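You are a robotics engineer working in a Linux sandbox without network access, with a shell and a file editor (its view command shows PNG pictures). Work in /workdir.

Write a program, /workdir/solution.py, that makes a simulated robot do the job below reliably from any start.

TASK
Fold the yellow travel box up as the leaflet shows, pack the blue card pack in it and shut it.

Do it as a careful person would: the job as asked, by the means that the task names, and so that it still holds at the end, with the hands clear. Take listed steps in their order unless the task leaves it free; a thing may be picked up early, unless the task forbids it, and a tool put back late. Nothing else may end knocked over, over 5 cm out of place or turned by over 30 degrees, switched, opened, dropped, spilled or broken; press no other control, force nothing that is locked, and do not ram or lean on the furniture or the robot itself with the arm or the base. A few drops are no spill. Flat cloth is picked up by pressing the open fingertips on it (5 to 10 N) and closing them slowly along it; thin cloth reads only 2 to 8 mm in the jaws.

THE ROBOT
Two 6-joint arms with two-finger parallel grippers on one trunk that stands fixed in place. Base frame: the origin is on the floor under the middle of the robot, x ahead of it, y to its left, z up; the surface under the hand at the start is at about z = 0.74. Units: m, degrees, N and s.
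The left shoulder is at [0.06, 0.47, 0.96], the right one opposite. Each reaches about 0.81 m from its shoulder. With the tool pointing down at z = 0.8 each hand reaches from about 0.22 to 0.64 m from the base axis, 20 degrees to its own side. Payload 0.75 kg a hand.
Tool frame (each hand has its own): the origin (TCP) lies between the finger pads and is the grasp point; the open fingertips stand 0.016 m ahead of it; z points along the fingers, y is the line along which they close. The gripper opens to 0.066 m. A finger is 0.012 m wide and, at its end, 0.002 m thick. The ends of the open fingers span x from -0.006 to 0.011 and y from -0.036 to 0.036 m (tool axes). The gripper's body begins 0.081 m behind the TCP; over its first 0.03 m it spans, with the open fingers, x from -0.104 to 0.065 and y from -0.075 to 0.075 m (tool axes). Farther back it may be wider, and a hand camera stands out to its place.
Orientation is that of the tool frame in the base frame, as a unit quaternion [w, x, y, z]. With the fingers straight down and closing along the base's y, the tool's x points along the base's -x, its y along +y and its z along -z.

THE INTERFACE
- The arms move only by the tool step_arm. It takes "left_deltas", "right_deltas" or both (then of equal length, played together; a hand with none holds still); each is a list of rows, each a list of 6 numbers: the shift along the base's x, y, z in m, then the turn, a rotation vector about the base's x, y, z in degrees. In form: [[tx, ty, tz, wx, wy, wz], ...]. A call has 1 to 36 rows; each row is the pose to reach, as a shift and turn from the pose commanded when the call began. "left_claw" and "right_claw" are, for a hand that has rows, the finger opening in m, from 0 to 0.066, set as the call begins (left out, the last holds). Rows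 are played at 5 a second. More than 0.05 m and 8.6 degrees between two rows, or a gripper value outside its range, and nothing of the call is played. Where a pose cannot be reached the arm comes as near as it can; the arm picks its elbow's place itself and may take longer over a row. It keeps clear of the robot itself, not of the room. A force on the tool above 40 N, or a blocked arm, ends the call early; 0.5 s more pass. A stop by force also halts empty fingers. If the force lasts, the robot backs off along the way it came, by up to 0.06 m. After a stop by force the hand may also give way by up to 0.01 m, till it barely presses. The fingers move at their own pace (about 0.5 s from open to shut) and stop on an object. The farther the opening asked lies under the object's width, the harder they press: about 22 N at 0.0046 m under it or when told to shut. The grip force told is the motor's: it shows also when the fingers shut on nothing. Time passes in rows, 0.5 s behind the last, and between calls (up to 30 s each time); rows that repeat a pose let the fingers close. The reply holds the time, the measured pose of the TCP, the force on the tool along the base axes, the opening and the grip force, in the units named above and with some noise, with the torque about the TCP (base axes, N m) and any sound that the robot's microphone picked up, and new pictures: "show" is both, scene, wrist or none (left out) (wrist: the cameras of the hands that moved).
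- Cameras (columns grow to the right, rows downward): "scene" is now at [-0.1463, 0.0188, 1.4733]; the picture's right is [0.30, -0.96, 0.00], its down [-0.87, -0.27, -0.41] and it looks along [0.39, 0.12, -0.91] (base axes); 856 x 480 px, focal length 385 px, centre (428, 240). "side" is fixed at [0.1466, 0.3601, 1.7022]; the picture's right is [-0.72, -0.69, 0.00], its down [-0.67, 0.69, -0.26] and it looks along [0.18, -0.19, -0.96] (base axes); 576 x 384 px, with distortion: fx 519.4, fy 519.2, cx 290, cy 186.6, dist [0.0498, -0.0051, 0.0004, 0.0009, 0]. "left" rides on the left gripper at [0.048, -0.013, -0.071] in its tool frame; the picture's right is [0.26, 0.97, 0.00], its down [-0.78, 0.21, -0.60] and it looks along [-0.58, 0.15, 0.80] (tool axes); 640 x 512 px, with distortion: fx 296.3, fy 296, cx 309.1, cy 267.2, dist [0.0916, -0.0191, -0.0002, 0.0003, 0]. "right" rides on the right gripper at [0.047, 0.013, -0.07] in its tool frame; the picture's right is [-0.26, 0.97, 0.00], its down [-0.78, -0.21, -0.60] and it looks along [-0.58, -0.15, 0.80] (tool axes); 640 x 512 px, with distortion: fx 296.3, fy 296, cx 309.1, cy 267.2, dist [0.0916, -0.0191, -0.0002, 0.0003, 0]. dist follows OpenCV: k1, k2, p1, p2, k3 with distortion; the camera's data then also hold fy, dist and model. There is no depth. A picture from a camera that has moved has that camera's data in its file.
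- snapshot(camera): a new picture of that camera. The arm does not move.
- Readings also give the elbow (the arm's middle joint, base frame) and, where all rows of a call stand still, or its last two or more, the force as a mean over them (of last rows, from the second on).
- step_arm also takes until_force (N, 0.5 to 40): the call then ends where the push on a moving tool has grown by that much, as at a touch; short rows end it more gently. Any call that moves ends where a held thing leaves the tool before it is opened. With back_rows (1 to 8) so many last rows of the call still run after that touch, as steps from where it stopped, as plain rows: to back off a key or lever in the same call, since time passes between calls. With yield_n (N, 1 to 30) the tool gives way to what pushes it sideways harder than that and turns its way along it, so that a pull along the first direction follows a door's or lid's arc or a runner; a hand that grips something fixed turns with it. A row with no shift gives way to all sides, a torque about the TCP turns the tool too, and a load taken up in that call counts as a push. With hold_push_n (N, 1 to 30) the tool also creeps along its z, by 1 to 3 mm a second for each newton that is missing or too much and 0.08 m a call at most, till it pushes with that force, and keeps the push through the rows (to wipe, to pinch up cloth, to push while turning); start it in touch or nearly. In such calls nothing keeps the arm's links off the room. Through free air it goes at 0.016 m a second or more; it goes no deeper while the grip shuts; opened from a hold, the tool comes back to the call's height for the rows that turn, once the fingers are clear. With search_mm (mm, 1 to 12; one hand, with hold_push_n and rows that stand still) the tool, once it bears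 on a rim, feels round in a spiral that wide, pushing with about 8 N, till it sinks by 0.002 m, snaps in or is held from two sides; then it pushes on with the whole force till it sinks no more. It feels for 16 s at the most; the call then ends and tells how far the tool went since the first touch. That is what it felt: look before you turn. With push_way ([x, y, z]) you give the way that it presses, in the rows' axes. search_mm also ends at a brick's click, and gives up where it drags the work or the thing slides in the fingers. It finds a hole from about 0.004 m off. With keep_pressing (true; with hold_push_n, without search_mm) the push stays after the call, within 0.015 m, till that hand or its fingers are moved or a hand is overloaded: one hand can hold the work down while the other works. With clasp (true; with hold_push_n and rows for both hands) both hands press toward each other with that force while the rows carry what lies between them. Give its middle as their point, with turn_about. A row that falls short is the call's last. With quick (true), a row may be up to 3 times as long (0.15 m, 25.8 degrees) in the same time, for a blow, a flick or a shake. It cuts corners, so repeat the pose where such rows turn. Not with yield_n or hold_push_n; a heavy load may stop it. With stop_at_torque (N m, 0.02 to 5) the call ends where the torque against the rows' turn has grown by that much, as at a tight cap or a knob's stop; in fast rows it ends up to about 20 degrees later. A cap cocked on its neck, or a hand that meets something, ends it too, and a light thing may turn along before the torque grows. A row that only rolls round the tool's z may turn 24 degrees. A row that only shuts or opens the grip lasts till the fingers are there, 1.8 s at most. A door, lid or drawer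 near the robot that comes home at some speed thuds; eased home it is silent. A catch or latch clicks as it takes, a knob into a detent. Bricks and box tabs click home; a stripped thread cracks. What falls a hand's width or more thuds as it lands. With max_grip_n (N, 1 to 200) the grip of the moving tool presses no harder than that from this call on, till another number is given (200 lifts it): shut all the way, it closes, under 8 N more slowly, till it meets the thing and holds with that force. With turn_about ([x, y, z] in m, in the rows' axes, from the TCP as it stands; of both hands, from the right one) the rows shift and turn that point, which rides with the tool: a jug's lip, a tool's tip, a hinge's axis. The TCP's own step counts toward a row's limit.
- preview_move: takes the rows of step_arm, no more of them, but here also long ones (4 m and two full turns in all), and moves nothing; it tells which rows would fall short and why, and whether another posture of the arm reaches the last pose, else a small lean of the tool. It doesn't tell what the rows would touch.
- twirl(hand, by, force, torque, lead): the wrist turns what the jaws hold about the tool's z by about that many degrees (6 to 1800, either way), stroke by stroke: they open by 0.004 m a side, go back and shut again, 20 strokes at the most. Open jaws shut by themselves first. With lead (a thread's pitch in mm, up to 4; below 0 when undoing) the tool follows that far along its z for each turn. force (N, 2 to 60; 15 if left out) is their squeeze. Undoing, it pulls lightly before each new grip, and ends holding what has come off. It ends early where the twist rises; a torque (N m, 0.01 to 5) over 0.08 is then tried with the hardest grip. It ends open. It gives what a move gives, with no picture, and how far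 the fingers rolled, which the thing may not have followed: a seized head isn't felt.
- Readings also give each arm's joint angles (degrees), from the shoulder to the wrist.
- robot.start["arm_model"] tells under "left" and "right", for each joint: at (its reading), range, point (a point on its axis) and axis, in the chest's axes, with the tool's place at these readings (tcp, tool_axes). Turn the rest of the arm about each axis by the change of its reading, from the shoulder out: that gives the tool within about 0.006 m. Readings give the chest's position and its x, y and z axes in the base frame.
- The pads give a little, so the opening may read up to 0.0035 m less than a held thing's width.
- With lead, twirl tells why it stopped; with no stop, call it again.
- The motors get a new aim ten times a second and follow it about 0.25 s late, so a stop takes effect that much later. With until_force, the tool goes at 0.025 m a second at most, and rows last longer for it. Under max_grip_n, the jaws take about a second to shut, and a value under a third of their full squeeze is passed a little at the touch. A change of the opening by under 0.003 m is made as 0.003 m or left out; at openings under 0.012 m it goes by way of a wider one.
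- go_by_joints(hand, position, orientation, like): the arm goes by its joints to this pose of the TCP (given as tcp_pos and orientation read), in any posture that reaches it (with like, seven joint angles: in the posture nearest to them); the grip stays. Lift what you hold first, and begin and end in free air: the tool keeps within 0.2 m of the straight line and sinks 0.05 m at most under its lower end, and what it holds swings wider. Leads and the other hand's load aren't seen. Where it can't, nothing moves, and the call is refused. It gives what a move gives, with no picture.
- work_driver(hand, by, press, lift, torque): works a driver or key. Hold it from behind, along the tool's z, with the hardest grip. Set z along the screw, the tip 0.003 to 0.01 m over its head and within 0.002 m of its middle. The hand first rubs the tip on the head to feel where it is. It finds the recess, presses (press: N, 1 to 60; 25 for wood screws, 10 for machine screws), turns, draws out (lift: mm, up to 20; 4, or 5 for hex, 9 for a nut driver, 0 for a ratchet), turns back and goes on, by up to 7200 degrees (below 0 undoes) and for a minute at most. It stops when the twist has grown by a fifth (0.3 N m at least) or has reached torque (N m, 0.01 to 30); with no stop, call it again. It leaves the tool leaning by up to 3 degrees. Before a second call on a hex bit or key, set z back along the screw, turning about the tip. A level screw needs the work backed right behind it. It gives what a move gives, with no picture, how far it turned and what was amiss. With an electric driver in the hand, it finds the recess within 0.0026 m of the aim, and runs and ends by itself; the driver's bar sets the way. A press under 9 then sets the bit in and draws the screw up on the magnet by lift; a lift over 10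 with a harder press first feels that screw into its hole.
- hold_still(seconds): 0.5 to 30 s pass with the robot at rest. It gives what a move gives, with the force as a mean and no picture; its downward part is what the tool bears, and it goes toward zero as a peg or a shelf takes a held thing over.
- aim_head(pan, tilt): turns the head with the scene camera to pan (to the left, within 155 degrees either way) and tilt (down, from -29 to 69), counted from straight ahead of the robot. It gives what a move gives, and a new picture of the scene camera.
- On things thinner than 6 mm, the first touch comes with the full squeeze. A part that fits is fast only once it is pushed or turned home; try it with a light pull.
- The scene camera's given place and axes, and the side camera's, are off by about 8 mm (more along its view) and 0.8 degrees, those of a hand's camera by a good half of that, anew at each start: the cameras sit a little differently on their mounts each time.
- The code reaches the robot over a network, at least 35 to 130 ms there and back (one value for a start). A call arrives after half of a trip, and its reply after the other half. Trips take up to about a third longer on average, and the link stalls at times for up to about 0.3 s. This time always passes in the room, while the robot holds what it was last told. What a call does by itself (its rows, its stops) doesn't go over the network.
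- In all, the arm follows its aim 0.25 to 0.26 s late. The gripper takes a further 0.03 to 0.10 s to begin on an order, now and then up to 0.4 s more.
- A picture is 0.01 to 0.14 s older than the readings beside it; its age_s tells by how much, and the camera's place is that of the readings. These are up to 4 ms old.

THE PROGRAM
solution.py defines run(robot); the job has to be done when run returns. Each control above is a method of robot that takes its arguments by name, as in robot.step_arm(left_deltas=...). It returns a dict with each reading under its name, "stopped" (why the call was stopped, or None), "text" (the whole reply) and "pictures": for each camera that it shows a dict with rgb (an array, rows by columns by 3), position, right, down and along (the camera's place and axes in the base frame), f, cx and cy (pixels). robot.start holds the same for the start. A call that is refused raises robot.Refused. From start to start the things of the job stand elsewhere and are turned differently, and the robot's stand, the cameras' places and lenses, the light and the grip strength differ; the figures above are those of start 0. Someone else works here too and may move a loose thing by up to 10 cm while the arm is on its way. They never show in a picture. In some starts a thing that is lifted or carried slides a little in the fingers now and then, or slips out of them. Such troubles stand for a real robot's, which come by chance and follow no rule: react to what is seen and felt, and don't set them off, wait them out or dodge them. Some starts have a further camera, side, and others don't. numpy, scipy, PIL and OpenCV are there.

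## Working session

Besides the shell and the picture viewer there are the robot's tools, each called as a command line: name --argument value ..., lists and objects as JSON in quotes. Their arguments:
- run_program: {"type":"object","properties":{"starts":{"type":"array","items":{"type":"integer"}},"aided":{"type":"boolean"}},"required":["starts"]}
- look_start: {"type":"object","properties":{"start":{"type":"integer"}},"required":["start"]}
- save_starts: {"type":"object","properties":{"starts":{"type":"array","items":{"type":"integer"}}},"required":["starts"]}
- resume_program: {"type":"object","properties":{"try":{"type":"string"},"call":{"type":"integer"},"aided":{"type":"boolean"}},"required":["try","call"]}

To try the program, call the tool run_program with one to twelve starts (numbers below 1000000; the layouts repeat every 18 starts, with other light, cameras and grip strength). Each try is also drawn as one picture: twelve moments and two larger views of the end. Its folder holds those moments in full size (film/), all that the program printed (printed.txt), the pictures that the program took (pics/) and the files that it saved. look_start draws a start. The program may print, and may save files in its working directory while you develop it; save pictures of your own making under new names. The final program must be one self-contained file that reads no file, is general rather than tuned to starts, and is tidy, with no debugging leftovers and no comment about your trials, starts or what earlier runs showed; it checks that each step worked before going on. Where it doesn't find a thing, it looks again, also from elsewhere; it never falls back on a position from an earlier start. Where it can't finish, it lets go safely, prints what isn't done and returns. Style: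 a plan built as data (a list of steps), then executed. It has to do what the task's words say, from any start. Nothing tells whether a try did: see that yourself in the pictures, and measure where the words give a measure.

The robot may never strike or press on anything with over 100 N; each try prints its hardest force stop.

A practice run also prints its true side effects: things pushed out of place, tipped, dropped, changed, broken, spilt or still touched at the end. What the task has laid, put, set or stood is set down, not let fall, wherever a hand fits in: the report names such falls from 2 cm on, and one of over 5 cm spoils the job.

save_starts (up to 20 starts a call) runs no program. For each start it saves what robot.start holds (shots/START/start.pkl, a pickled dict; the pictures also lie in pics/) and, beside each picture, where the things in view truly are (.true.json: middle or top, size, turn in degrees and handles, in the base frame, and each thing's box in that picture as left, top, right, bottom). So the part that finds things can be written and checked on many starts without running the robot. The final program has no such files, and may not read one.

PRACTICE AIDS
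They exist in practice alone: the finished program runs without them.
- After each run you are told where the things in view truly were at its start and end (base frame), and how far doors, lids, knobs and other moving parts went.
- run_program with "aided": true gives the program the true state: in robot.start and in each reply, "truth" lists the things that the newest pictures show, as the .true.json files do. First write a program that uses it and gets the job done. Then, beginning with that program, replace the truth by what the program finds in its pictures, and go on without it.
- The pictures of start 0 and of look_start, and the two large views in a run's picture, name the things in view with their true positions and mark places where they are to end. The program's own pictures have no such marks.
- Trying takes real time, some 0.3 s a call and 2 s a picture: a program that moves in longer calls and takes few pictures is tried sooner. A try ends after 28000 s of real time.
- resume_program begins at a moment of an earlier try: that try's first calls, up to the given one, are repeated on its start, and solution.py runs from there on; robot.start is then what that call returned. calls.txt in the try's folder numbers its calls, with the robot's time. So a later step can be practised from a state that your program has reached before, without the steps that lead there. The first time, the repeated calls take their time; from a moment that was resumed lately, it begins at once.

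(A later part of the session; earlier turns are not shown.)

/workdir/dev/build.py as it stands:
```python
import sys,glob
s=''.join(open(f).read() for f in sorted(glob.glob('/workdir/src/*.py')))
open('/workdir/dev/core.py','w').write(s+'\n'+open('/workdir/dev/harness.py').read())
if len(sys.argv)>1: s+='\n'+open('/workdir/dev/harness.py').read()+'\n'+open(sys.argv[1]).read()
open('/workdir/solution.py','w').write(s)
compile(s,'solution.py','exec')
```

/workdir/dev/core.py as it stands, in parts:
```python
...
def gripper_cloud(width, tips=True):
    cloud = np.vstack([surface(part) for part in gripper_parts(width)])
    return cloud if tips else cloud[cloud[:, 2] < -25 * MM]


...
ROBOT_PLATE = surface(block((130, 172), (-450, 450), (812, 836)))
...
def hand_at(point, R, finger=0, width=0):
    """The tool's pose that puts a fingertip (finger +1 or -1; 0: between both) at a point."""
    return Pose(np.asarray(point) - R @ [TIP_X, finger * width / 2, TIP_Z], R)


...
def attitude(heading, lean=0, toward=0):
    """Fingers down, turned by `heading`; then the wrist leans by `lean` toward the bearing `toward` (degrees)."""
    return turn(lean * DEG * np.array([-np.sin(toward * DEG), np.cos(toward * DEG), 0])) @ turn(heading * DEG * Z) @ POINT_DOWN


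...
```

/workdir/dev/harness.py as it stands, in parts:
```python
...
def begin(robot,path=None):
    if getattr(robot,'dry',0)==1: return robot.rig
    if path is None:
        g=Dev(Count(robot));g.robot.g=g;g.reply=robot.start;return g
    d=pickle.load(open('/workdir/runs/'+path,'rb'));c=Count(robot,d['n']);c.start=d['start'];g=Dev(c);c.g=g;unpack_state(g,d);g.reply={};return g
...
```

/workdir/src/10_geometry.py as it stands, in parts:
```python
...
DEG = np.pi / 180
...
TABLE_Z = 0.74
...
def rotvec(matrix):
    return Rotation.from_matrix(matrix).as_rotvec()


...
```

resume_program --try "026_start10" --call 24 --aided true

```text
start 10: the program ran to its end; ended at 305 s after 109 calls; force stops 0; side effects: none; picture: runs/027_start10/film.png
truly, at the start (base frame, m): yellow travel box middle [0.398, 0.168, 0.741], turned -76.0 degrees; blue card pack middle [0.419, -0.208, 0.752], turned -86.0 degrees; yellow travel box inside top [0.402, 0.169, 0.742], turned -76.0 degrees; yellow travel box left outer wall middle [0.37, 0.279, 0.741], turned to -0.0 degrees (shut 90.0, open 0.0); yellow travel box left front ear middle [0.295, 0.258, 0.741], turned to -0.0 degrees (shut 90.0, open 0.0); yellow travel box left wall top middle [0.364, 0.304, 0.741], turned to 0.0 degrees (shut 90.0, open 0.0); yellow travel box left inner wall middle [0.357, 0.329, 0.741], turned to 0.0 degrees (shut 90.0, open 0.0); yellow travel box front wall middle [0.322, 0.149, 0.741], turned to 0.0 degrees (shut 90.0, open 0.0); yellow travel box left back ear middle [0.446, 0.297, 0.741], turned to 0.0 degrees (shut 90.0, open 0.0); yellow travel box back wall middle [0.475, 0.188, 0.741], turned to -0.0 degrees (shut 90.0, open 0.0); yellow travel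 box right front ear middle [0.351, 0.04, 0.741], turned to -0.0 degrees (shut 90.0, open 0.0); yellow travel box left lid wing middle [0.529, 0.305, 0.741], turned to 0.0 degrees (shut 90.0, open 0.0); yellow travel box right inner wall middle [0.439, 0.008, 0.741], turned to 0.0 degrees (shut 90.0, open 0.0); yellow travel box right wall top middle [0.433, 0.033, 0.741], turned to 0.0 degrees (shut 90.0, open 0.0); yellow travel box right outer wall middle [0.427, 0.058, 0.741], turned to 0.0 degrees (shut 90.0, open 0.0); yellow travel box lid middle [0.551, 0.208, 0.741], turned to -0.0 degrees (shut 90.0, open 0.0)
truly, at the end (base frame, m): yellow travel box middle [0.387, 0.036, 0.741], turned -91.0 degrees; blue card pack middle [0.36, -0.25, 0.752], turned -86.0 degrees; yellow travel box inside top [0.391, 0.036, 0.742], turned -91.0 degrees; yellow travel box left lid wing middle [0.515, 0.133, 0.818], turned to 15.8 degrees (shut 90.0, open 0.0); yellow travel box left back ear middle [0.461, 0.148, 0.756], turned to 0.1 degrees (shut 90.0, open 0.0); yellow travel box left inner wall middle [0.39, 0.202, 0.741], turned to 0.1 degrees (shut 90.0, open 0.0); yellow travel box left wall top middle [0.39, 0.177, 0.741], turned to -0.1 degrees (shut 90.0, open 0.0); yellow travel box left outer wall middle [0.389, 0.151, 0.741], turned to 0.2 degrees (shut 90.0, open 0.0); yellow travel box lid middle [0.515, 0.034, 0.813], turned to 4.3 degrees (shut 90.0, open 0.0); yellow travel box tuck flap middle [0.567, 0.033, 0.868], turned to 0.2 degrees (shut 90.0, open 0.0); yellow travel box left front ear middle [0.312, 0.15, 0.745], turned to 0.4 degrees (shut 90.0, open 0.0); yellow travel box back wall middle [0.461, 0.035, 0.757], turned to 42.6 degrees (shut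 90.0, open 0.0); yellow travel box front wall middle [0.308, 0.038, 0.745], turned to 10.9 degrees (shut 90.0, open 0.0); yellow travel box right lid wing middle [0.515, -0.065, 0.815], turned to 0.6 degrees (shut 90.0, open 0.0); yellow travel box right back ear middle [0.457, -0.077, 0.756], turned to 0.2 degrees (shut 90.0, open 0.0); yellow travel box right inner wall middle [0.384, -0.129, 0.741], turned to 0.1 degrees (shut 90.0, open 0.0)
truly, parts that move: yellow travel box left outer wall turns from 90 (shut) to 0 (open) degrees: -0 at the start, -0.1 to 0.4 on the way, 0.2 at the end; yellow travel box left front ear turns from 90 (shut) to 0 (open) degrees: -0 at the start, -0 to 0.5 on the way, 0.4 at the end; yellow travel box left wall top turns from 90 (shut) to 0 (open) degrees: 0 at the start, -0.4 to 0.1 on the way, -0.1 at the end; yellow travel box left inner wall turns from 90 (shut) to 0 (open) degrees: 0 at the start, 0 to 0.5 on the way, 0.1 at the end; yellow travel box front wall turns from 90 (shut) to 0 (open) degrees: 0 at the start, 0 to 26.6 on the way, 10.9 at the end; yellow travel box left back ear turns from 90 (shut) to 0 (open) degrees: 0 at the start, 0 to 0.1 on the way, 0.1 at the end; yellow travel box back wall turns from 90 (shut) to 0 (open) degrees: -0 at the start, -0.1 to 95.7 on the way, 42.6 at the end; yellow travel box right front ear turns from 90 (shut) to 0 (open) degrees: -0 at the start, -0 to 0.2 on the way, 0.1 at the end
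tip [-109.6   63.7    4.3] f [ 3. -3. -2.] w 66 box [0.39, 0.035, 0.741] -1 t0 back=43 front=1 lid=4 rw=1 | bel 388 42 0 seen 176 0.83
[18] second -25.0 0.3 1.3: tip [-102.3   65.     0.3] f [-8.  6.  5.] w 66 box [0.39, 0.035, 0.741] -1 t0 back=43 front=1 lid=4 rw=1 | bel 388 42 0 seen 176 0.83
[19] wedged 1.1 -1.3 2.1: tip [-100.7   38.9    1.1] f [-6.  5.  7.] w 66 box [0.391, 0.035, 0.741] -1 t0 back=44 front=6 lid=4 rw=1 | bel 389 42 -0 seen 161 0.75
[20] front 30: tip [-95.5  41.6  15.5] f [-6.  2. -3.] w 66 box [0.391, 0.036, 0.741] -2 t0 back=44 front=24 lid=4 rw=1 | bel 389 42 -0 seen 161 0.75
[21] rest 13: tip [-117.4   38.5   35.5] f [ 1. -3. -2.] w 66 box [0.392, 0.036, 0.741] -2 t0 back=44 front=11 lid=4 rw=1 | bel 389 43 -1 seen 143 0.64
CK front1 call 101
  chose left clear 25 cost 4.0 ease 26 [-1]
  chose right clear 12 cost 16.3 ease 23 tip [ 20. -65.   1.] lean 45 to -90 cube 145 
  KEY 107 left hand out of reach, approached as far as the arm can row 2 (row 2: the arm would meet the robot's body; short by 0.009 m and 0.0 degrees)
[22] front 30: tip [-102.7   37.7   36.4] f [-1. -0. -2.] w 66 box [0.394, 0.04, 0.741] -2 t0 back=43 front=11 lid=4 rw=1 | bel 391 46 -1 seen 148 0.75
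[23] front 90: tip [-65.4  43.3  50.3] f [-3.  2.  0.] w 66 box [0.394, 0.04, 0.741] -2 t0 back=43 front=11 lid=4 rw=1 | bel 391 46 -1 seen 148 0.75
[24] front 147: tip [-43.   44.2  30.7] f [-3.  3. -0.] w 66 box [0.394, 0.04, 0.741] -2 t0 back=43 front=11 rw=1 | bel 391 46 -1 seen 148 0.75
[25] rest 73: tip [-107.9   37.6   83.9] f [ 1. -3. -1.] w 66 box [0.394, 0.041, 0.741] -1 t0 back=43 front=11 lid=4 rw=1 | bel 393 48 -0 seen 117 0.47
CK front call 117
  chose left clear 12 cost 0.0 ease 10 [1, 30]
[26] pinched: tip [112.1  63.1 112.3] f [1. 0. 1.] w 0 box [0.387, 0.036, 0.741] -1 t0 back=43 front=11 lw=16 lid=4 rw=1 | bel 393 48 0 seen 146 0.39
[27] back 90: tip [ 34.9  64.6 131.2] f [ 3. -0. -2.] w 0 box [0.387, 0.036, 0.741] -1 t0 back=43 front=11 lw=16 lid=4 rw=1 | bel 393 48 0 seen 146 0.39
[28] back 150: tip [-72.5  64.9  73.1] f [2. 0. 1.] w 0 box [0.387, 0.036, 0.741] -1 t0 back=43 front=11 lw=16 lid=4 | bel 393 48 0 seen 146 0.39
[29] returned: tip [ 33.3  66.  132.3] f [-2.  1.  0.] w 0 box [0.387, 0.036, 0.741] -1 t0 back=43 front=11 lw=16 lid=4 rw=1 | bel 393 48 0 seen 146 0.39
[30] back 85: tip [ 45.4 145.1 183.1] f [ 3. -2. -2.] w 44 box [0.387, 0.036, 0.741] -1 t0 back=43 front=11 lw=16 lid=4 rw=1 | bel 386 44 1 seen 129 0.43
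CK back call 133
```

```bash
cd /workdir && cat runs/027_start10/printed.txt | cut -c1-220
```

```text
  chose left clear 25 cost 0.0 ease 19 [1]
  chose right clear 25 cost 3.6 ease 11 tip [155. -50.   1.] lean 30 to -125 cube -137 
[0] edge -20.9 -0.8 -0.3: tip [185.9 119.7  -1.3] f [-5. 11.  6.] w 66 box [0.344, 0.068, 0.741] 0 t0 rw=0 | bel 341 72 2 seen 48 0.83
[1] nudged -21.7 -0.4 3.1: tip [186.7 120.1   2.1] f [-1.  3. -2.] w 66 box [0.344, 0.068, 0.741] 0 t0 lw=4 rw=0 | bel 341 72 2 seen 48 0.83
[2] dropped -20.8 5.7 4.4: tip [185.8 126.2   3.4] f [ 5. -4. -2.] w 66 box [0.344, 0.068, 0.741] 0 t0 lw=1 rw=0 | bel 341 72 2 seen 48 0.83
[3] second -20.5 -1.1 -0.2: tip [185.5 119.4  -1.2] f [-7. 12.  7.] w 66 box [0.344, 0.068, 0.741] 0 t0 lw=1 rw=1 | bel 341 72 2 seen 48 0.83
[4] wedged 8.4 -8.7 1.4: tip [156.6 111.8   0.4] f [ 4.  1. -2.] w 66 box [0.344, 0.068, 0.741] 0 t0 lw=19 rw=1 | bel 340 72 1 seen 62 0.58
[5] left wing 30: tip [162.7 106.5  12.1] f [ 0.  0. -3.] w 66 box [0.344, 0.068, 0.741] 0 t0 lw=37 rw=1 | bel 340 72 1 seen 62 0.58
[6] rest 13: tip [164.8 139.6  33.4] f [ 3. -2. -2.] w 66 box [0.344, 0.068, 0.741] 0 t0 lw=18 rw=1 | bel 341 73 1 seen 76 0.67
CK wing call 45
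  chose left clear 22 cost 0.0 ease 25 [1]
  chose right clear 25 cost 14.2 ease 15 tip [-15.   0.   1.] lean 15 to -125 cube -45 
[7] back 30: tip [143.6 107.7  43.6] f [ 5. -1. -3.] w 66 box [0.345, 0.069, 0.741] 0 t0 back=14 lw=34 lid=9 | bel 342 74 1 seen 92 0.74
[8] back 80: tip [ 72.9 112.4  91.8] f [ 5. -0. -1.] w 66 box [0.345, 0.069, 0.741] 0 t0 back=63 lw=42 lid=10 | bel 342 74 1 seen 92 0.74
[9] rest 30: tip [148.6 139.8  68.2] f [ 3. -3. -1.] w 66 box [0.345, 0.069, 0.741] 0 t0 back=30 lw=22 lid=1 | bel 342 73 2 seen 89 0.56
CK back1 call 59
  chose left clear 14 cost 0.0 ease 3 [1, 30]
[10] pinched: tip [163.4  63.6  63.3] f [ 3. -1. -0.] w 1 box [0.344, 0.07, 0.742] 0 t0 back=30 lfe=0 lw=8 rw=1 | bel 342 75 2 seen 204 0.72
[11] back 90: tip [ 57.5  65.5 122.4] f [ 3. -1.  3.] w 1 box [0.334, 0.072, 0.741] 0 t0 back=76 front=1 lfe=0 lw=8 lid=13 rw=1 | bel 342 75 2 seen 204 0.72
[12] back 112: tip [ 11.7  65.1 117.6] f [1. 1. 5.] w 1 box [0.333, 0.072, 0.741] 0 t0 back=95 front=1 lfe=0 lw=8 lid=17 rw=1 | bel 342 75 2 seen 204 0.72
[13] returned: tip [101.7  66.4 109.8] f [-2.  1.  2.] w 1 box [0.335, 0.072, 0.741] 0 t0 back=58 front=1 lfe=0 lw=8 lid=8 rw=1 | bel 342 75 2 seen 204 0.72
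[14] back 53: tip [163.  129.6 147.6] f [ 0. -1. -2.] w 44 box [0.332, 0.075, 0.741] 3 t0 back=48 front=1 lfe=0 lw=16 lid=6 rw=1 | bel 329 80 5 seen 212 0.63
CK back2 call 75
  chose left clear 18 cost 2.8 ease 3 tip [  0. 150.   1.] lean 30 to 160 cube 87
  chose right clear 25 cost 0.5 ease 26 tip [   0. -150.    1.] lean 0 to -180 cube -90
[0.39 0.04 0.74]
CK moved call 80
  chose left clear 24 cost 4.0 ease 30 [-1]
  chose right clear 14 cost 12.3 ease 20 tip [ 25. -40.   1.] lean 30 to -90 cube 139 
[15] edge -24.0 0.8 0.9: tip [-102.8   64.    -0.1] f [-11.   7.  11.] w 66 box [0.39, 0.035, 0.741] -1 t0 back=43 front=1 lid=4 rw=1 | bel 388 42 0 seen 176 0.83
[16] nudged -23.4 0.9 3.6: tip [-102.9   63.4    2.6] f [-1. -2. -3.] w 66 box [0.39, 0.035, 0.741] -1 t0 back=43 front=4 lid=4 rw=1 | bel 388 42 0 seen 176 0.83
[17] dropped -23.7 7.6 5.3: tip [-109.6   63.7    4.3] f [ 3. -3. -2.] w 66 box [0.39, 0.035, 0.741] -1 t0 back=43 front=1 lid=4 rw=1 | bel 388 42 0 seen 176 0.83
[18] second -25.0 0.3 1.3: tip [-102.3   65.     0.3] f [-8.  6.  5.] w 66 box [0.39, 0.035, 0.741] -1 t0 back=43 front=1 lid=4 rw=1 | bel 388 42 0 seen 176 0.83
[19] wedged 1.1 -1.3 2.1: tip [-100.7   38.9    1.1] f [-6.  5.  7.] w 66 box [0.391, 0.035, 0.741] -1 t0 back=44 front=6 lid=4 rw=1 | bel 389 42 -0 seen 161 0.75
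[20] front 30: tip [-95.5  41.6  15.5] f [-6.  2. -3.] w 66 box [0.391, 0.036, 0.741] -2 t0 back=44 front=24 lid=4 rw=1 | bel 389 42 -0 seen 161 0.75
[21] rest 13: tip [-117.4   38.5   35.5] f [ 1. -3. -2.] w 66 box [0.392, 0.036, 0.741] -2 t0 back=44 front=11 lid=4 rw=1 | bel 389 43 -1 seen 143 0.64
CK front1 call 101
  chose left clear 25 cost 4.0 ease 26 [-1]
  chose right clear 12 cost 16.3 ease 23 tip [ 20. -65.   1.] lean 45 to -90 cube 145 
  KEY 107 left hand out of reach, approached as far as the arm can row 2 (row 2: the arm would meet the robot's body; short by 0.009 m and 0.0 degrees)
[22] front 30: tip [-102.7   37.7   36.4] f [-1. -0. -2.] w 66 box [0.394, 0.04, 0.741] -2 t0 back=43 front=11 lid=4 rw=1 | bel 391 46 -1 seen 148 0.75
[23] front 90: tip [-65.4  43.3  50.3] f [-3.  2.  0.] w 66 box [0.394, 0.04, 0.741] -2 t0 back=43 front=11 lid=4 rw=1 | bel 391 46 -1 seen 148 0.75
[24] front 147: tip [-43.   44.2  30.7] f [-3.  3. -0.] w 66 box [0.394, 0.04, 0.741] -2 t0 back=43 front=11 rw=1 | bel 391 46 -1 seen 148 0.75
[25] rest 73: tip [-107.9   37.6   83.9] f [ 1. -3. -1.] w 66 box [0.394, 0.041, 0.741] -1 t0 back=43 front=11 lid=4 rw=1 | bel 393 48 -0 seen 117 0.47
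CK front call 117
  chose left clear 12 cost 0.0 ease 10 [1, 30]
[26] pinched: tip [112.1  63.1 112.3] f [1. 0. 1.] w 0 box [0.387, 0.036, 0.741] -1 t0 back=43 front=11 lw=16 lid=4 rw=1 | bel 393 48 0 seen 146 0.39
[27] back 90: tip [ 34.9  64.6 131.2] f [ 3. -0. -2.] w 0 box [0.387, 0.036, 0.741] -1 t0 back=43 front=11 lw=16 lid=4 rw=1 | bel 393 48 0 seen 146 0.39
[28] back 150: tip [-72.5  64.9  73.1] f [2. 0. 1.] w 0 box [0.387, 0.036, 0.741] -1 t0 back=43 front=11 lw=16 lid=4 | bel 393 48 0 seen 146 0.39
[29] returned: tip [ 33.3  66.  132.3] f [-2.  1.  0.] w 0 box [0.387, 0.036, 0.741] -1 t0 back=43 front=11 lw=16 lid=4 rw=1 | bel 393 48 0 seen 146 0.39
[30] back 85: tip [ 45.4 145.1 183.1] f [ 3. -2. -2.] w 44 box [0.387, 0.036, 0.741] -1 t0 back=43 front=11 lw=16 lid=4 rw=1 | bel 386 44 1 seen 129 0.43
CK back call 133
```

View /workdir/runs/027_start10/sheet.png

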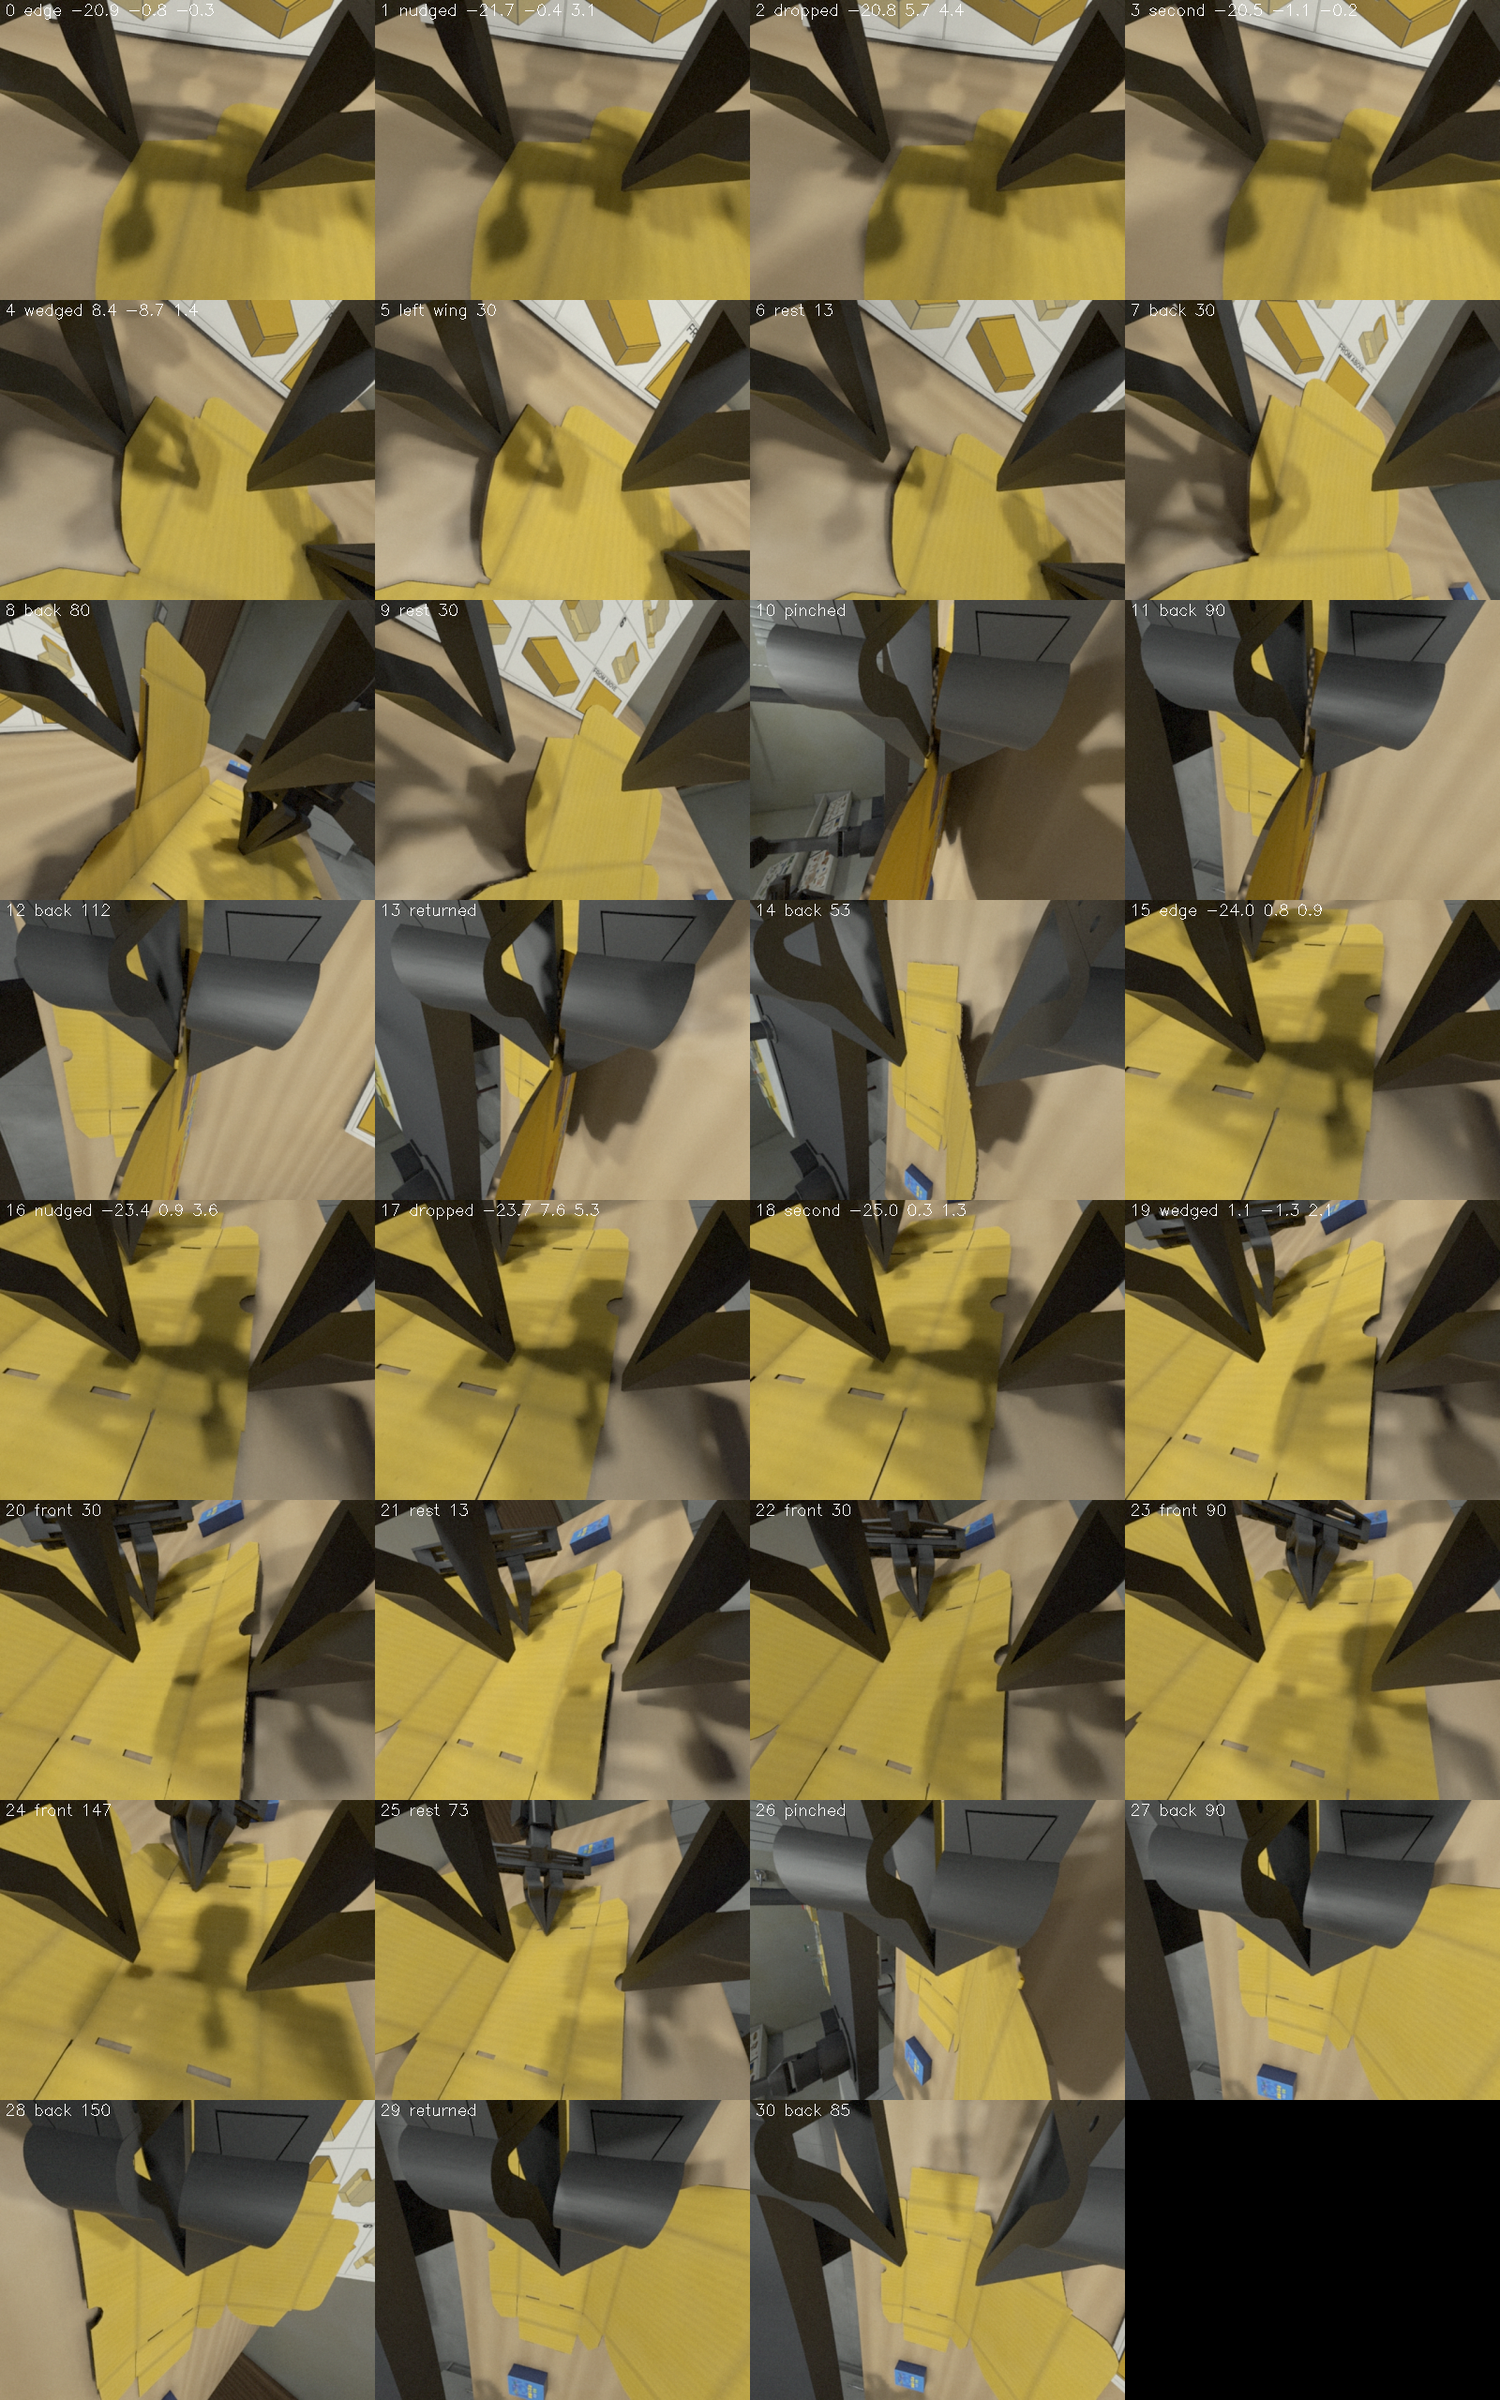

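```bash
cd /workdir && sed -n 105,109p runs/027_start10/calls.txt | cut -c1-400; cat > dev/f6.py <<'E'
def run(robot):
    g=begin(robot,'027_start10/ck_front1.pkl');h='left';a=g.arms[h];rng=np.random.default_rng(0);out=[]
    plate=cKDTree(ROBOT_PLATE)
    for heading,lean,toward,z in [(90,28,180,0),(-90,28,180,0),(90,10,180,0),(-90,10,180,0),(0,10,180,0),(180,0,180,0),(0,30,150,.03),(-45,40,130,0.02),(90,28,180,.03),(0,0,0,.01),(-90,45,90,0)]:
        R=attitude(heading,lean,toward)
        poses=[hand_at([x,.08,TABLE_Z+z+.002],R) for x in np.linspace(.40,.225,36)]
        r=robot.preview_move(left_deltas=[[*(p.p-a.command.p),*(rotvec(p.R@a.command.R.T)/DEG)] for p in poses])
        print(heading,lean,toward,z,r['text'][:330].replace('\n',' '))
        print('   ',[int(1e3*plate.query(p(gripper_cloud(.066)))[0].min()) for p in poses])
    print([k for k in r])
E
python3 dev/build.py dev/f6.py
```

```text
105 229.6 s step_arm
106 232.2 s step_arm
107 233.6 s step_arm
108 235.1 s step_arm
109 235.2 s snapshot
```

resume_program --try "027_start10" --call 101 --aided true

```text
start 10: the program ran to its end; ended at 218 s after 11 calls; force stops 0; side effects: travel box is still touched; picture: runs/028_start10/film.png
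truly, at the start (base frame, m): yellow travel box middle [0.398, 0.168, 0.741], turned -76.0 degrees; blue card pack middle [0.419, -0.208, 0.752], turned -86.0 degrees; yellow travel box inside top [0.402, 0.169, 0.742], turned -76.0 degrees; yellow travel box left outer wall middle [0.37, 0.279, 0.741], turned to -0.0 degrees (shut 90.0, open 0.0); yellow travel box left front ear middle [0.295, 0.258, 0.741], turned to -0.0 degrees (shut 90.0, open 0.0); yellow travel box left wall top middle [0.364, 0.304, 0.741], turned to 0.0 degrees (shut 90.0, open 0.0); yellow travel box left inner wall middle [0.357, 0.329, 0.741], turned to 0.0 degrees (shut 90.0, open 0.0); yellow travel box front wall middle [0.322, 0.149, 0.741], turned to 0.0 degrees (shut 90.0, open 0.0); yellow travel box left back ear middle [0.446, 0.297, 0.741], turned to 0.0 degrees (shut 90.0, open 0.0); yellow travel box back wall middle [0.475, 0.188, 0.741], turned to -0.0 degrees (shut 90.0, open 0.0); yellow travel box right front ear middle [0.351, 0.04, 0.741], turned to -0.0 degrees (shut 90.0, open 0.0); yellow travel box left lid wing middle [0.529, 0.305, 0.741], turned to 0.0 degrees (shut 90.0, open 0.0); yellow travel box right inner wall middle [0.439, 0.008, 0.741], turned to 0.0 degrees (shut 90.0, open 0.0); yellow travel box right wall top middle [0.433, 0.033, 0.741], turned to 0.0 degrees (shut 90.0, open 0.0); yellow travel box right outer wall middle [0.427, 0.058, 0.741], turned to 0.0 degrees (shut 90.0, open 0.0); yellow travel box lid middle [0.551, 0.208, 0.741], turned to -0.0 degrees (shut 90.0, open 0.0)
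truly, at the end (base frame, m): yellow travel box middle [0.392, 0.036, 0.741], turned -92.0 degrees; blue card pack middle [0.36, -0.25, 0.752], turned -86.0 degrees; yellow travel box inside top [0.396, 0.036, 0.742], turned -92.0 degrees; yellow travel box right outer wall middle [0.388, -0.079, 0.741], turned to 0.1 degrees (shut 90.0, open 0.0); yellow travel box back wall middle [0.465, 0.034, 0.757], turned to 43.5 degrees (shut 90.0, open 0.0); yellow travel box front wall middle [0.313, 0.038, 0.745], turned to 11.0 degrees (shut 90.0, open 0.0); yellow travel box right back ear middle [0.46, -0.079, 0.756], turned to 0.2 degrees (shut 90.0, open 0.0); yellow travel box right wall top middle [0.388, -0.104, 0.741], turned to -0.1 degrees (shut 90.0, open 0.0); yellow travel box left front ear middle [0.317, 0.151, 0.745], turned to 0.4 degrees (shut 90.0, open 0.0); yellow travel box right inner wall middle [0.387, -0.13, 0.741], turned to 0.1 degrees (shut 90.0, open 0.0); yellow travel box right front ear middle [0.311, -0.075, 0.745], turned to 0.2 degrees (shut 90.0, open 0.0); yellow travel box right lid wing middle [0.517, -0.067, 0.816], turned to 0.6 degrees (shut 90.0, open 0.0); yellow travel box lid middle [0.519, 0.032, 0.814], turned to 4.2 degrees (shut 90.0, open 0.0); yellow travel box left outer wall middle [0.395, 0.15, 0.741], turned to 0.4 degrees (shut 90.0, open 0.0); yellow travel box left wall top middle [0.396, 0.176, 0.741], turned to -0.1 degrees (shut 90.0, open 0.0); yellow travel box left back ear middle [0.467, 0.146, 0.756], turned to 0.1 degrees (shut 90.0, open 0.0)
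truly, parts that move: yellow travel box left outer wall turns from 90 (shut) to 0 (open) degrees: -0 at the start, -0.1 to 0.4 on the way, 0.4 at the end; yellow travel box left front ear turns from 90 (shut) to 0 (open) degrees: -0 at the start, -0 to 0.5 on the way, 0.4 at the end; yellow travel box left wall top turns from 90 (shut) to 0 (open) degrees: 0 at the start, -0.4 to 0.1 on the way, -0.1 at the end; yellow travel box left inner wall turns from 90 (shut) to 0 (open) degrees: 0 at the start, 0 to 0.5 on the way, 0.1 at the end; yellow travel box front wall turns from 90 (shut) to 0 (open) degrees: 0 at the start, 0 to 26.6 on the way, 11 at the end; yellow travel box left back ear turns from 90 (shut) to 0 (open) degrees: 0 at the start, 0 to 0.1 on the way, 0.1 at the end; yellow travel box back wall turns from 90 (shut) to 0 (open) degrees: -0 at the start, -0.1 to 95.7 on the way, 43.5 at the end; yellow travel box right front ear turns from 90 (shut) to 0 (open) degrees: -0 at the start, -0 to 0.2 on the way, 0.2 at the end
36 (row 31: the arm would meet the robot's body; short by 0.006 m and 0.0 degrees; no clear posture reaches the last pose from here; it does with the tool turned by [-21.0, 21.0, -4.0] degrees about the base axes)
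    [148, 143, 138, 133, 128, 123, 118, 113, 108, 103, 98, 93, 88, 83, 78, 73, 68, 63, 58, 53, 48, 43, 38, 33, 28, 23, 18, 13, 8, 4, 0, 3, 1, 1, 1, 1]
180 0 180 0 every row is in reach
    [120, 115, 110, 105, 100, 95, 91, 86, 81, 76, 71, 66, 61, 56, 51, 46, 41, 37, 32, 27, 23, 19, 15, 12, 11, 11, 9, 8, 8, 8, 8, 8, 8, 8, 8, 8]
0 30 150 0.03 left hand would fall short: row 27, 28, 29, 30, 31, 32, 33, 34, 35, 36 (row 27: the arm would meet the robot's body; short by 0.006 m and 0.0 degrees; no clear posture reaches the last pose from here; it does with the tool turned by [-9.0, 10.0, -7.0] degrees about the base axes)
    [125, 120, 115, 110, 105, 100, 95, 90, 85, 80, 75, 70, 65, 60, 55, 50, 45, 40, 36, 31, 26, 21, 16, 11, 7, 3, 1, 1, 1, 1, 1, 1, 1, 1, 0, 0]
-45 40 130 0.02 left hand would fall short: row 1, 2, 3, 4, 26, 27, 28, 29, 30, 31, 32, 33, 34, 35, 36 (row 1: the arm can't take that pose from this posture; short by 0.016 m and 8.0 degrees; no clear posture reaches the last pose from here)
    [114, 109, 104, 99, 94, 89, 84, 79, 74, 69, 64, 59, 54, 49, 45, 40, 35, 30, 25, 21, 16, 12, 9, 4, 1, 3, 2, 1, 1, 0, 1, 2, 1, 1, 0, 0]
90 28 180 0.03 left hand would fall short: row 3, 4, 5, 6, 7, 8, 9, 10, 11, 12, 13, 14, 15, 16, 17, 18, 19, 20, 21, 22, 23, 24, 25, 26, 27, 28, 29, 30, 31, 32, 33, 34, 35, 36 (row 3: joint 6 at its end (1 is at the shoulder); short by 0.007 m and 1.0 degrees; no clear posture reaches the last pose from here)
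    [107, 102, 97, 92, 87, 82, 77, 72, 67, 62, 57, 52, 47, 42, 37, 32, 28, 23, 18, 13, 9, 6, 3, 2, 1, 1, 1, 1, 0, 0, 1, 1, 1, 1, 1, 1]
0 0 0 0.01 every row is in reach
    [165, 160, 155, 150, 145, 140, 135, 130, 125, 120, 115, 110, 105, 100, 95, 90, 85, 80, 75, 70, 65, 60, 55, 50, 45, 40, 35, 30, 25, 20, 15, 10, 5, 1, 4, 1]
-90 45 90 0 left hand would fall short: row 31, 32, 33, 34, 35, 36 (row 31: the arm would meet the robot's body; short by 0.003 m and 0.0 degrees; no clear posture reaches the last pose from here; it does with the tool turned by [0.0, 21.0, -21.0] degrees about the base axes)
    [153, 148, 143, 138, 133, 128, 123, 118, 113, 108, 103, 98, 93, 88, 83, 78, 73, 68, 63, 58, 53, 48, 43, 38, 33, 28, 23, 18, 13, 8, 3, 2, 1, 0, 1, 1]
['stopped', 'text', 'left hand would fall short', 'truth', 'pictures']
```

```bash
cd /workdir && grep -v KEY runs/028_start10/printed.txt | head -12 | cut -c1-330
```

```text
90 28 180 0 left hand would fall short: row 1, 2, 3, 4, 5, 6, 7, 8, 9, 10, 11, 12, 13, 14, 15, 16, 17, 18, 19, 20, 21, 22, 23, 24, 25, 26, 27, 28, 29, 30, 31, 32, 33, 34, 35, 36 (row 1: joint 6 at its end (1 is at the shoulder); short by 0.003 m and 5.0 degrees; no clear posture reaches the last pose from here)
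    [107, 102, 97, 92, 87, 82, 77, 72, 67, 62, 57, 52, 47, 42, 37, 32, 27, 22, 17, 12, 7, 3, 3, 3, 3, 2, 2, 2, 1, 1, 0, 0, 0, 1, 1, 0]
-90 28 180 0 left hand would fall short: row 22, 23, 24, 25, 26, 27, 28, 29, 30, 31, 32, 33, 34, 35, 36 (row 22: the arm would meet the robot's body; short by 0.003 m and 0.0 degrees; no clear posture reaches the last pose from here)
    [107, 102, 97, 92, 87, 82, 77, 72, 67, 62, 57, 52, 47, 42, 37, 32, 27, 22, 17, 12, 7, 3, 2, 2, 2, 3, 0, 1, 2, 0, 1, 0, 2, 1, 1, 0]
90 10 180 0 left hand would fall short: row 1, 2, 3, 4, 5, 6, 7, 8, 9, 10, 11, 12, 13, 14, 15, 16, 17, 18, 19, 20, 21, 22, 23, 24, 25, 26, 27, 28, 29, 30, 31, 32, 33, 34, 35, 36 (row 1: joint 6 at its end (1 is at the shoulder); short by 0.029 m and 36.0 degrees; no clear posture reaches the last pose from here; it does with the
    [134, 129, 124, 119, 114, 109, 104, 99, 94, 89, 84, 79, 74, 69, 64, 59, 55, 50, 45, 40, 35, 30, 25, 20, 15, 10, 6, 1, 2, 1, 1, 1, 1, 1, 2, 1]
-90 10 180 0 left hand would fall short: row 28, 29, 30, 31, 32, 33, 34, 35, 36 (row 28: the arm would meet the robot's body; short by 0.006 m and 0.0 degrees; no clear posture reaches the last pose from here; it does with the tool turned by [0.0, 30.0, 0.0] degrees about the base axes)
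    [134, 129, 124, 119, 114, 109, 104, 99, 94, 89, 84, 79, 74, 69, 64, 59, 55, 50, 45, 40, 35, 30, 25, 20, 15, 11, 6, 1, 2, 2, 2, 2, 2, 1, 1, 1]
0 10 180 0 left hand would fall short: row 31, 32, 33, 34, 35, 36 (row 31: the arm would meet the robot's body; short by 0.006 m and 0.0 degrees; no clear posture reaches the last pose from here; it does with the tool turned by [-21.0, 21.0, -4.0] degrees about the base axes)
    [148, 143, 138, 133, 128, 123, 118, 113, 108, 103, 98, 93, 88, 83, 78, 73, 68, 63, 58, 53, 48, 43, 38, 33, 28, 23, 18, 13, 8, 4, 0, 3, 1, 1, 1, 1]
180 0 180 0 every row is in reach
    [120, 115, 110, 105, 100, 95, 91, 86, 81, 76, 71, 66, 61, 56, 51, 46, 41, 37, 32, 27, 23, 19, 15, 12, 11, 11, 9, 8, 8, 8, 8, 8, 8, 8, 8, 8]
```

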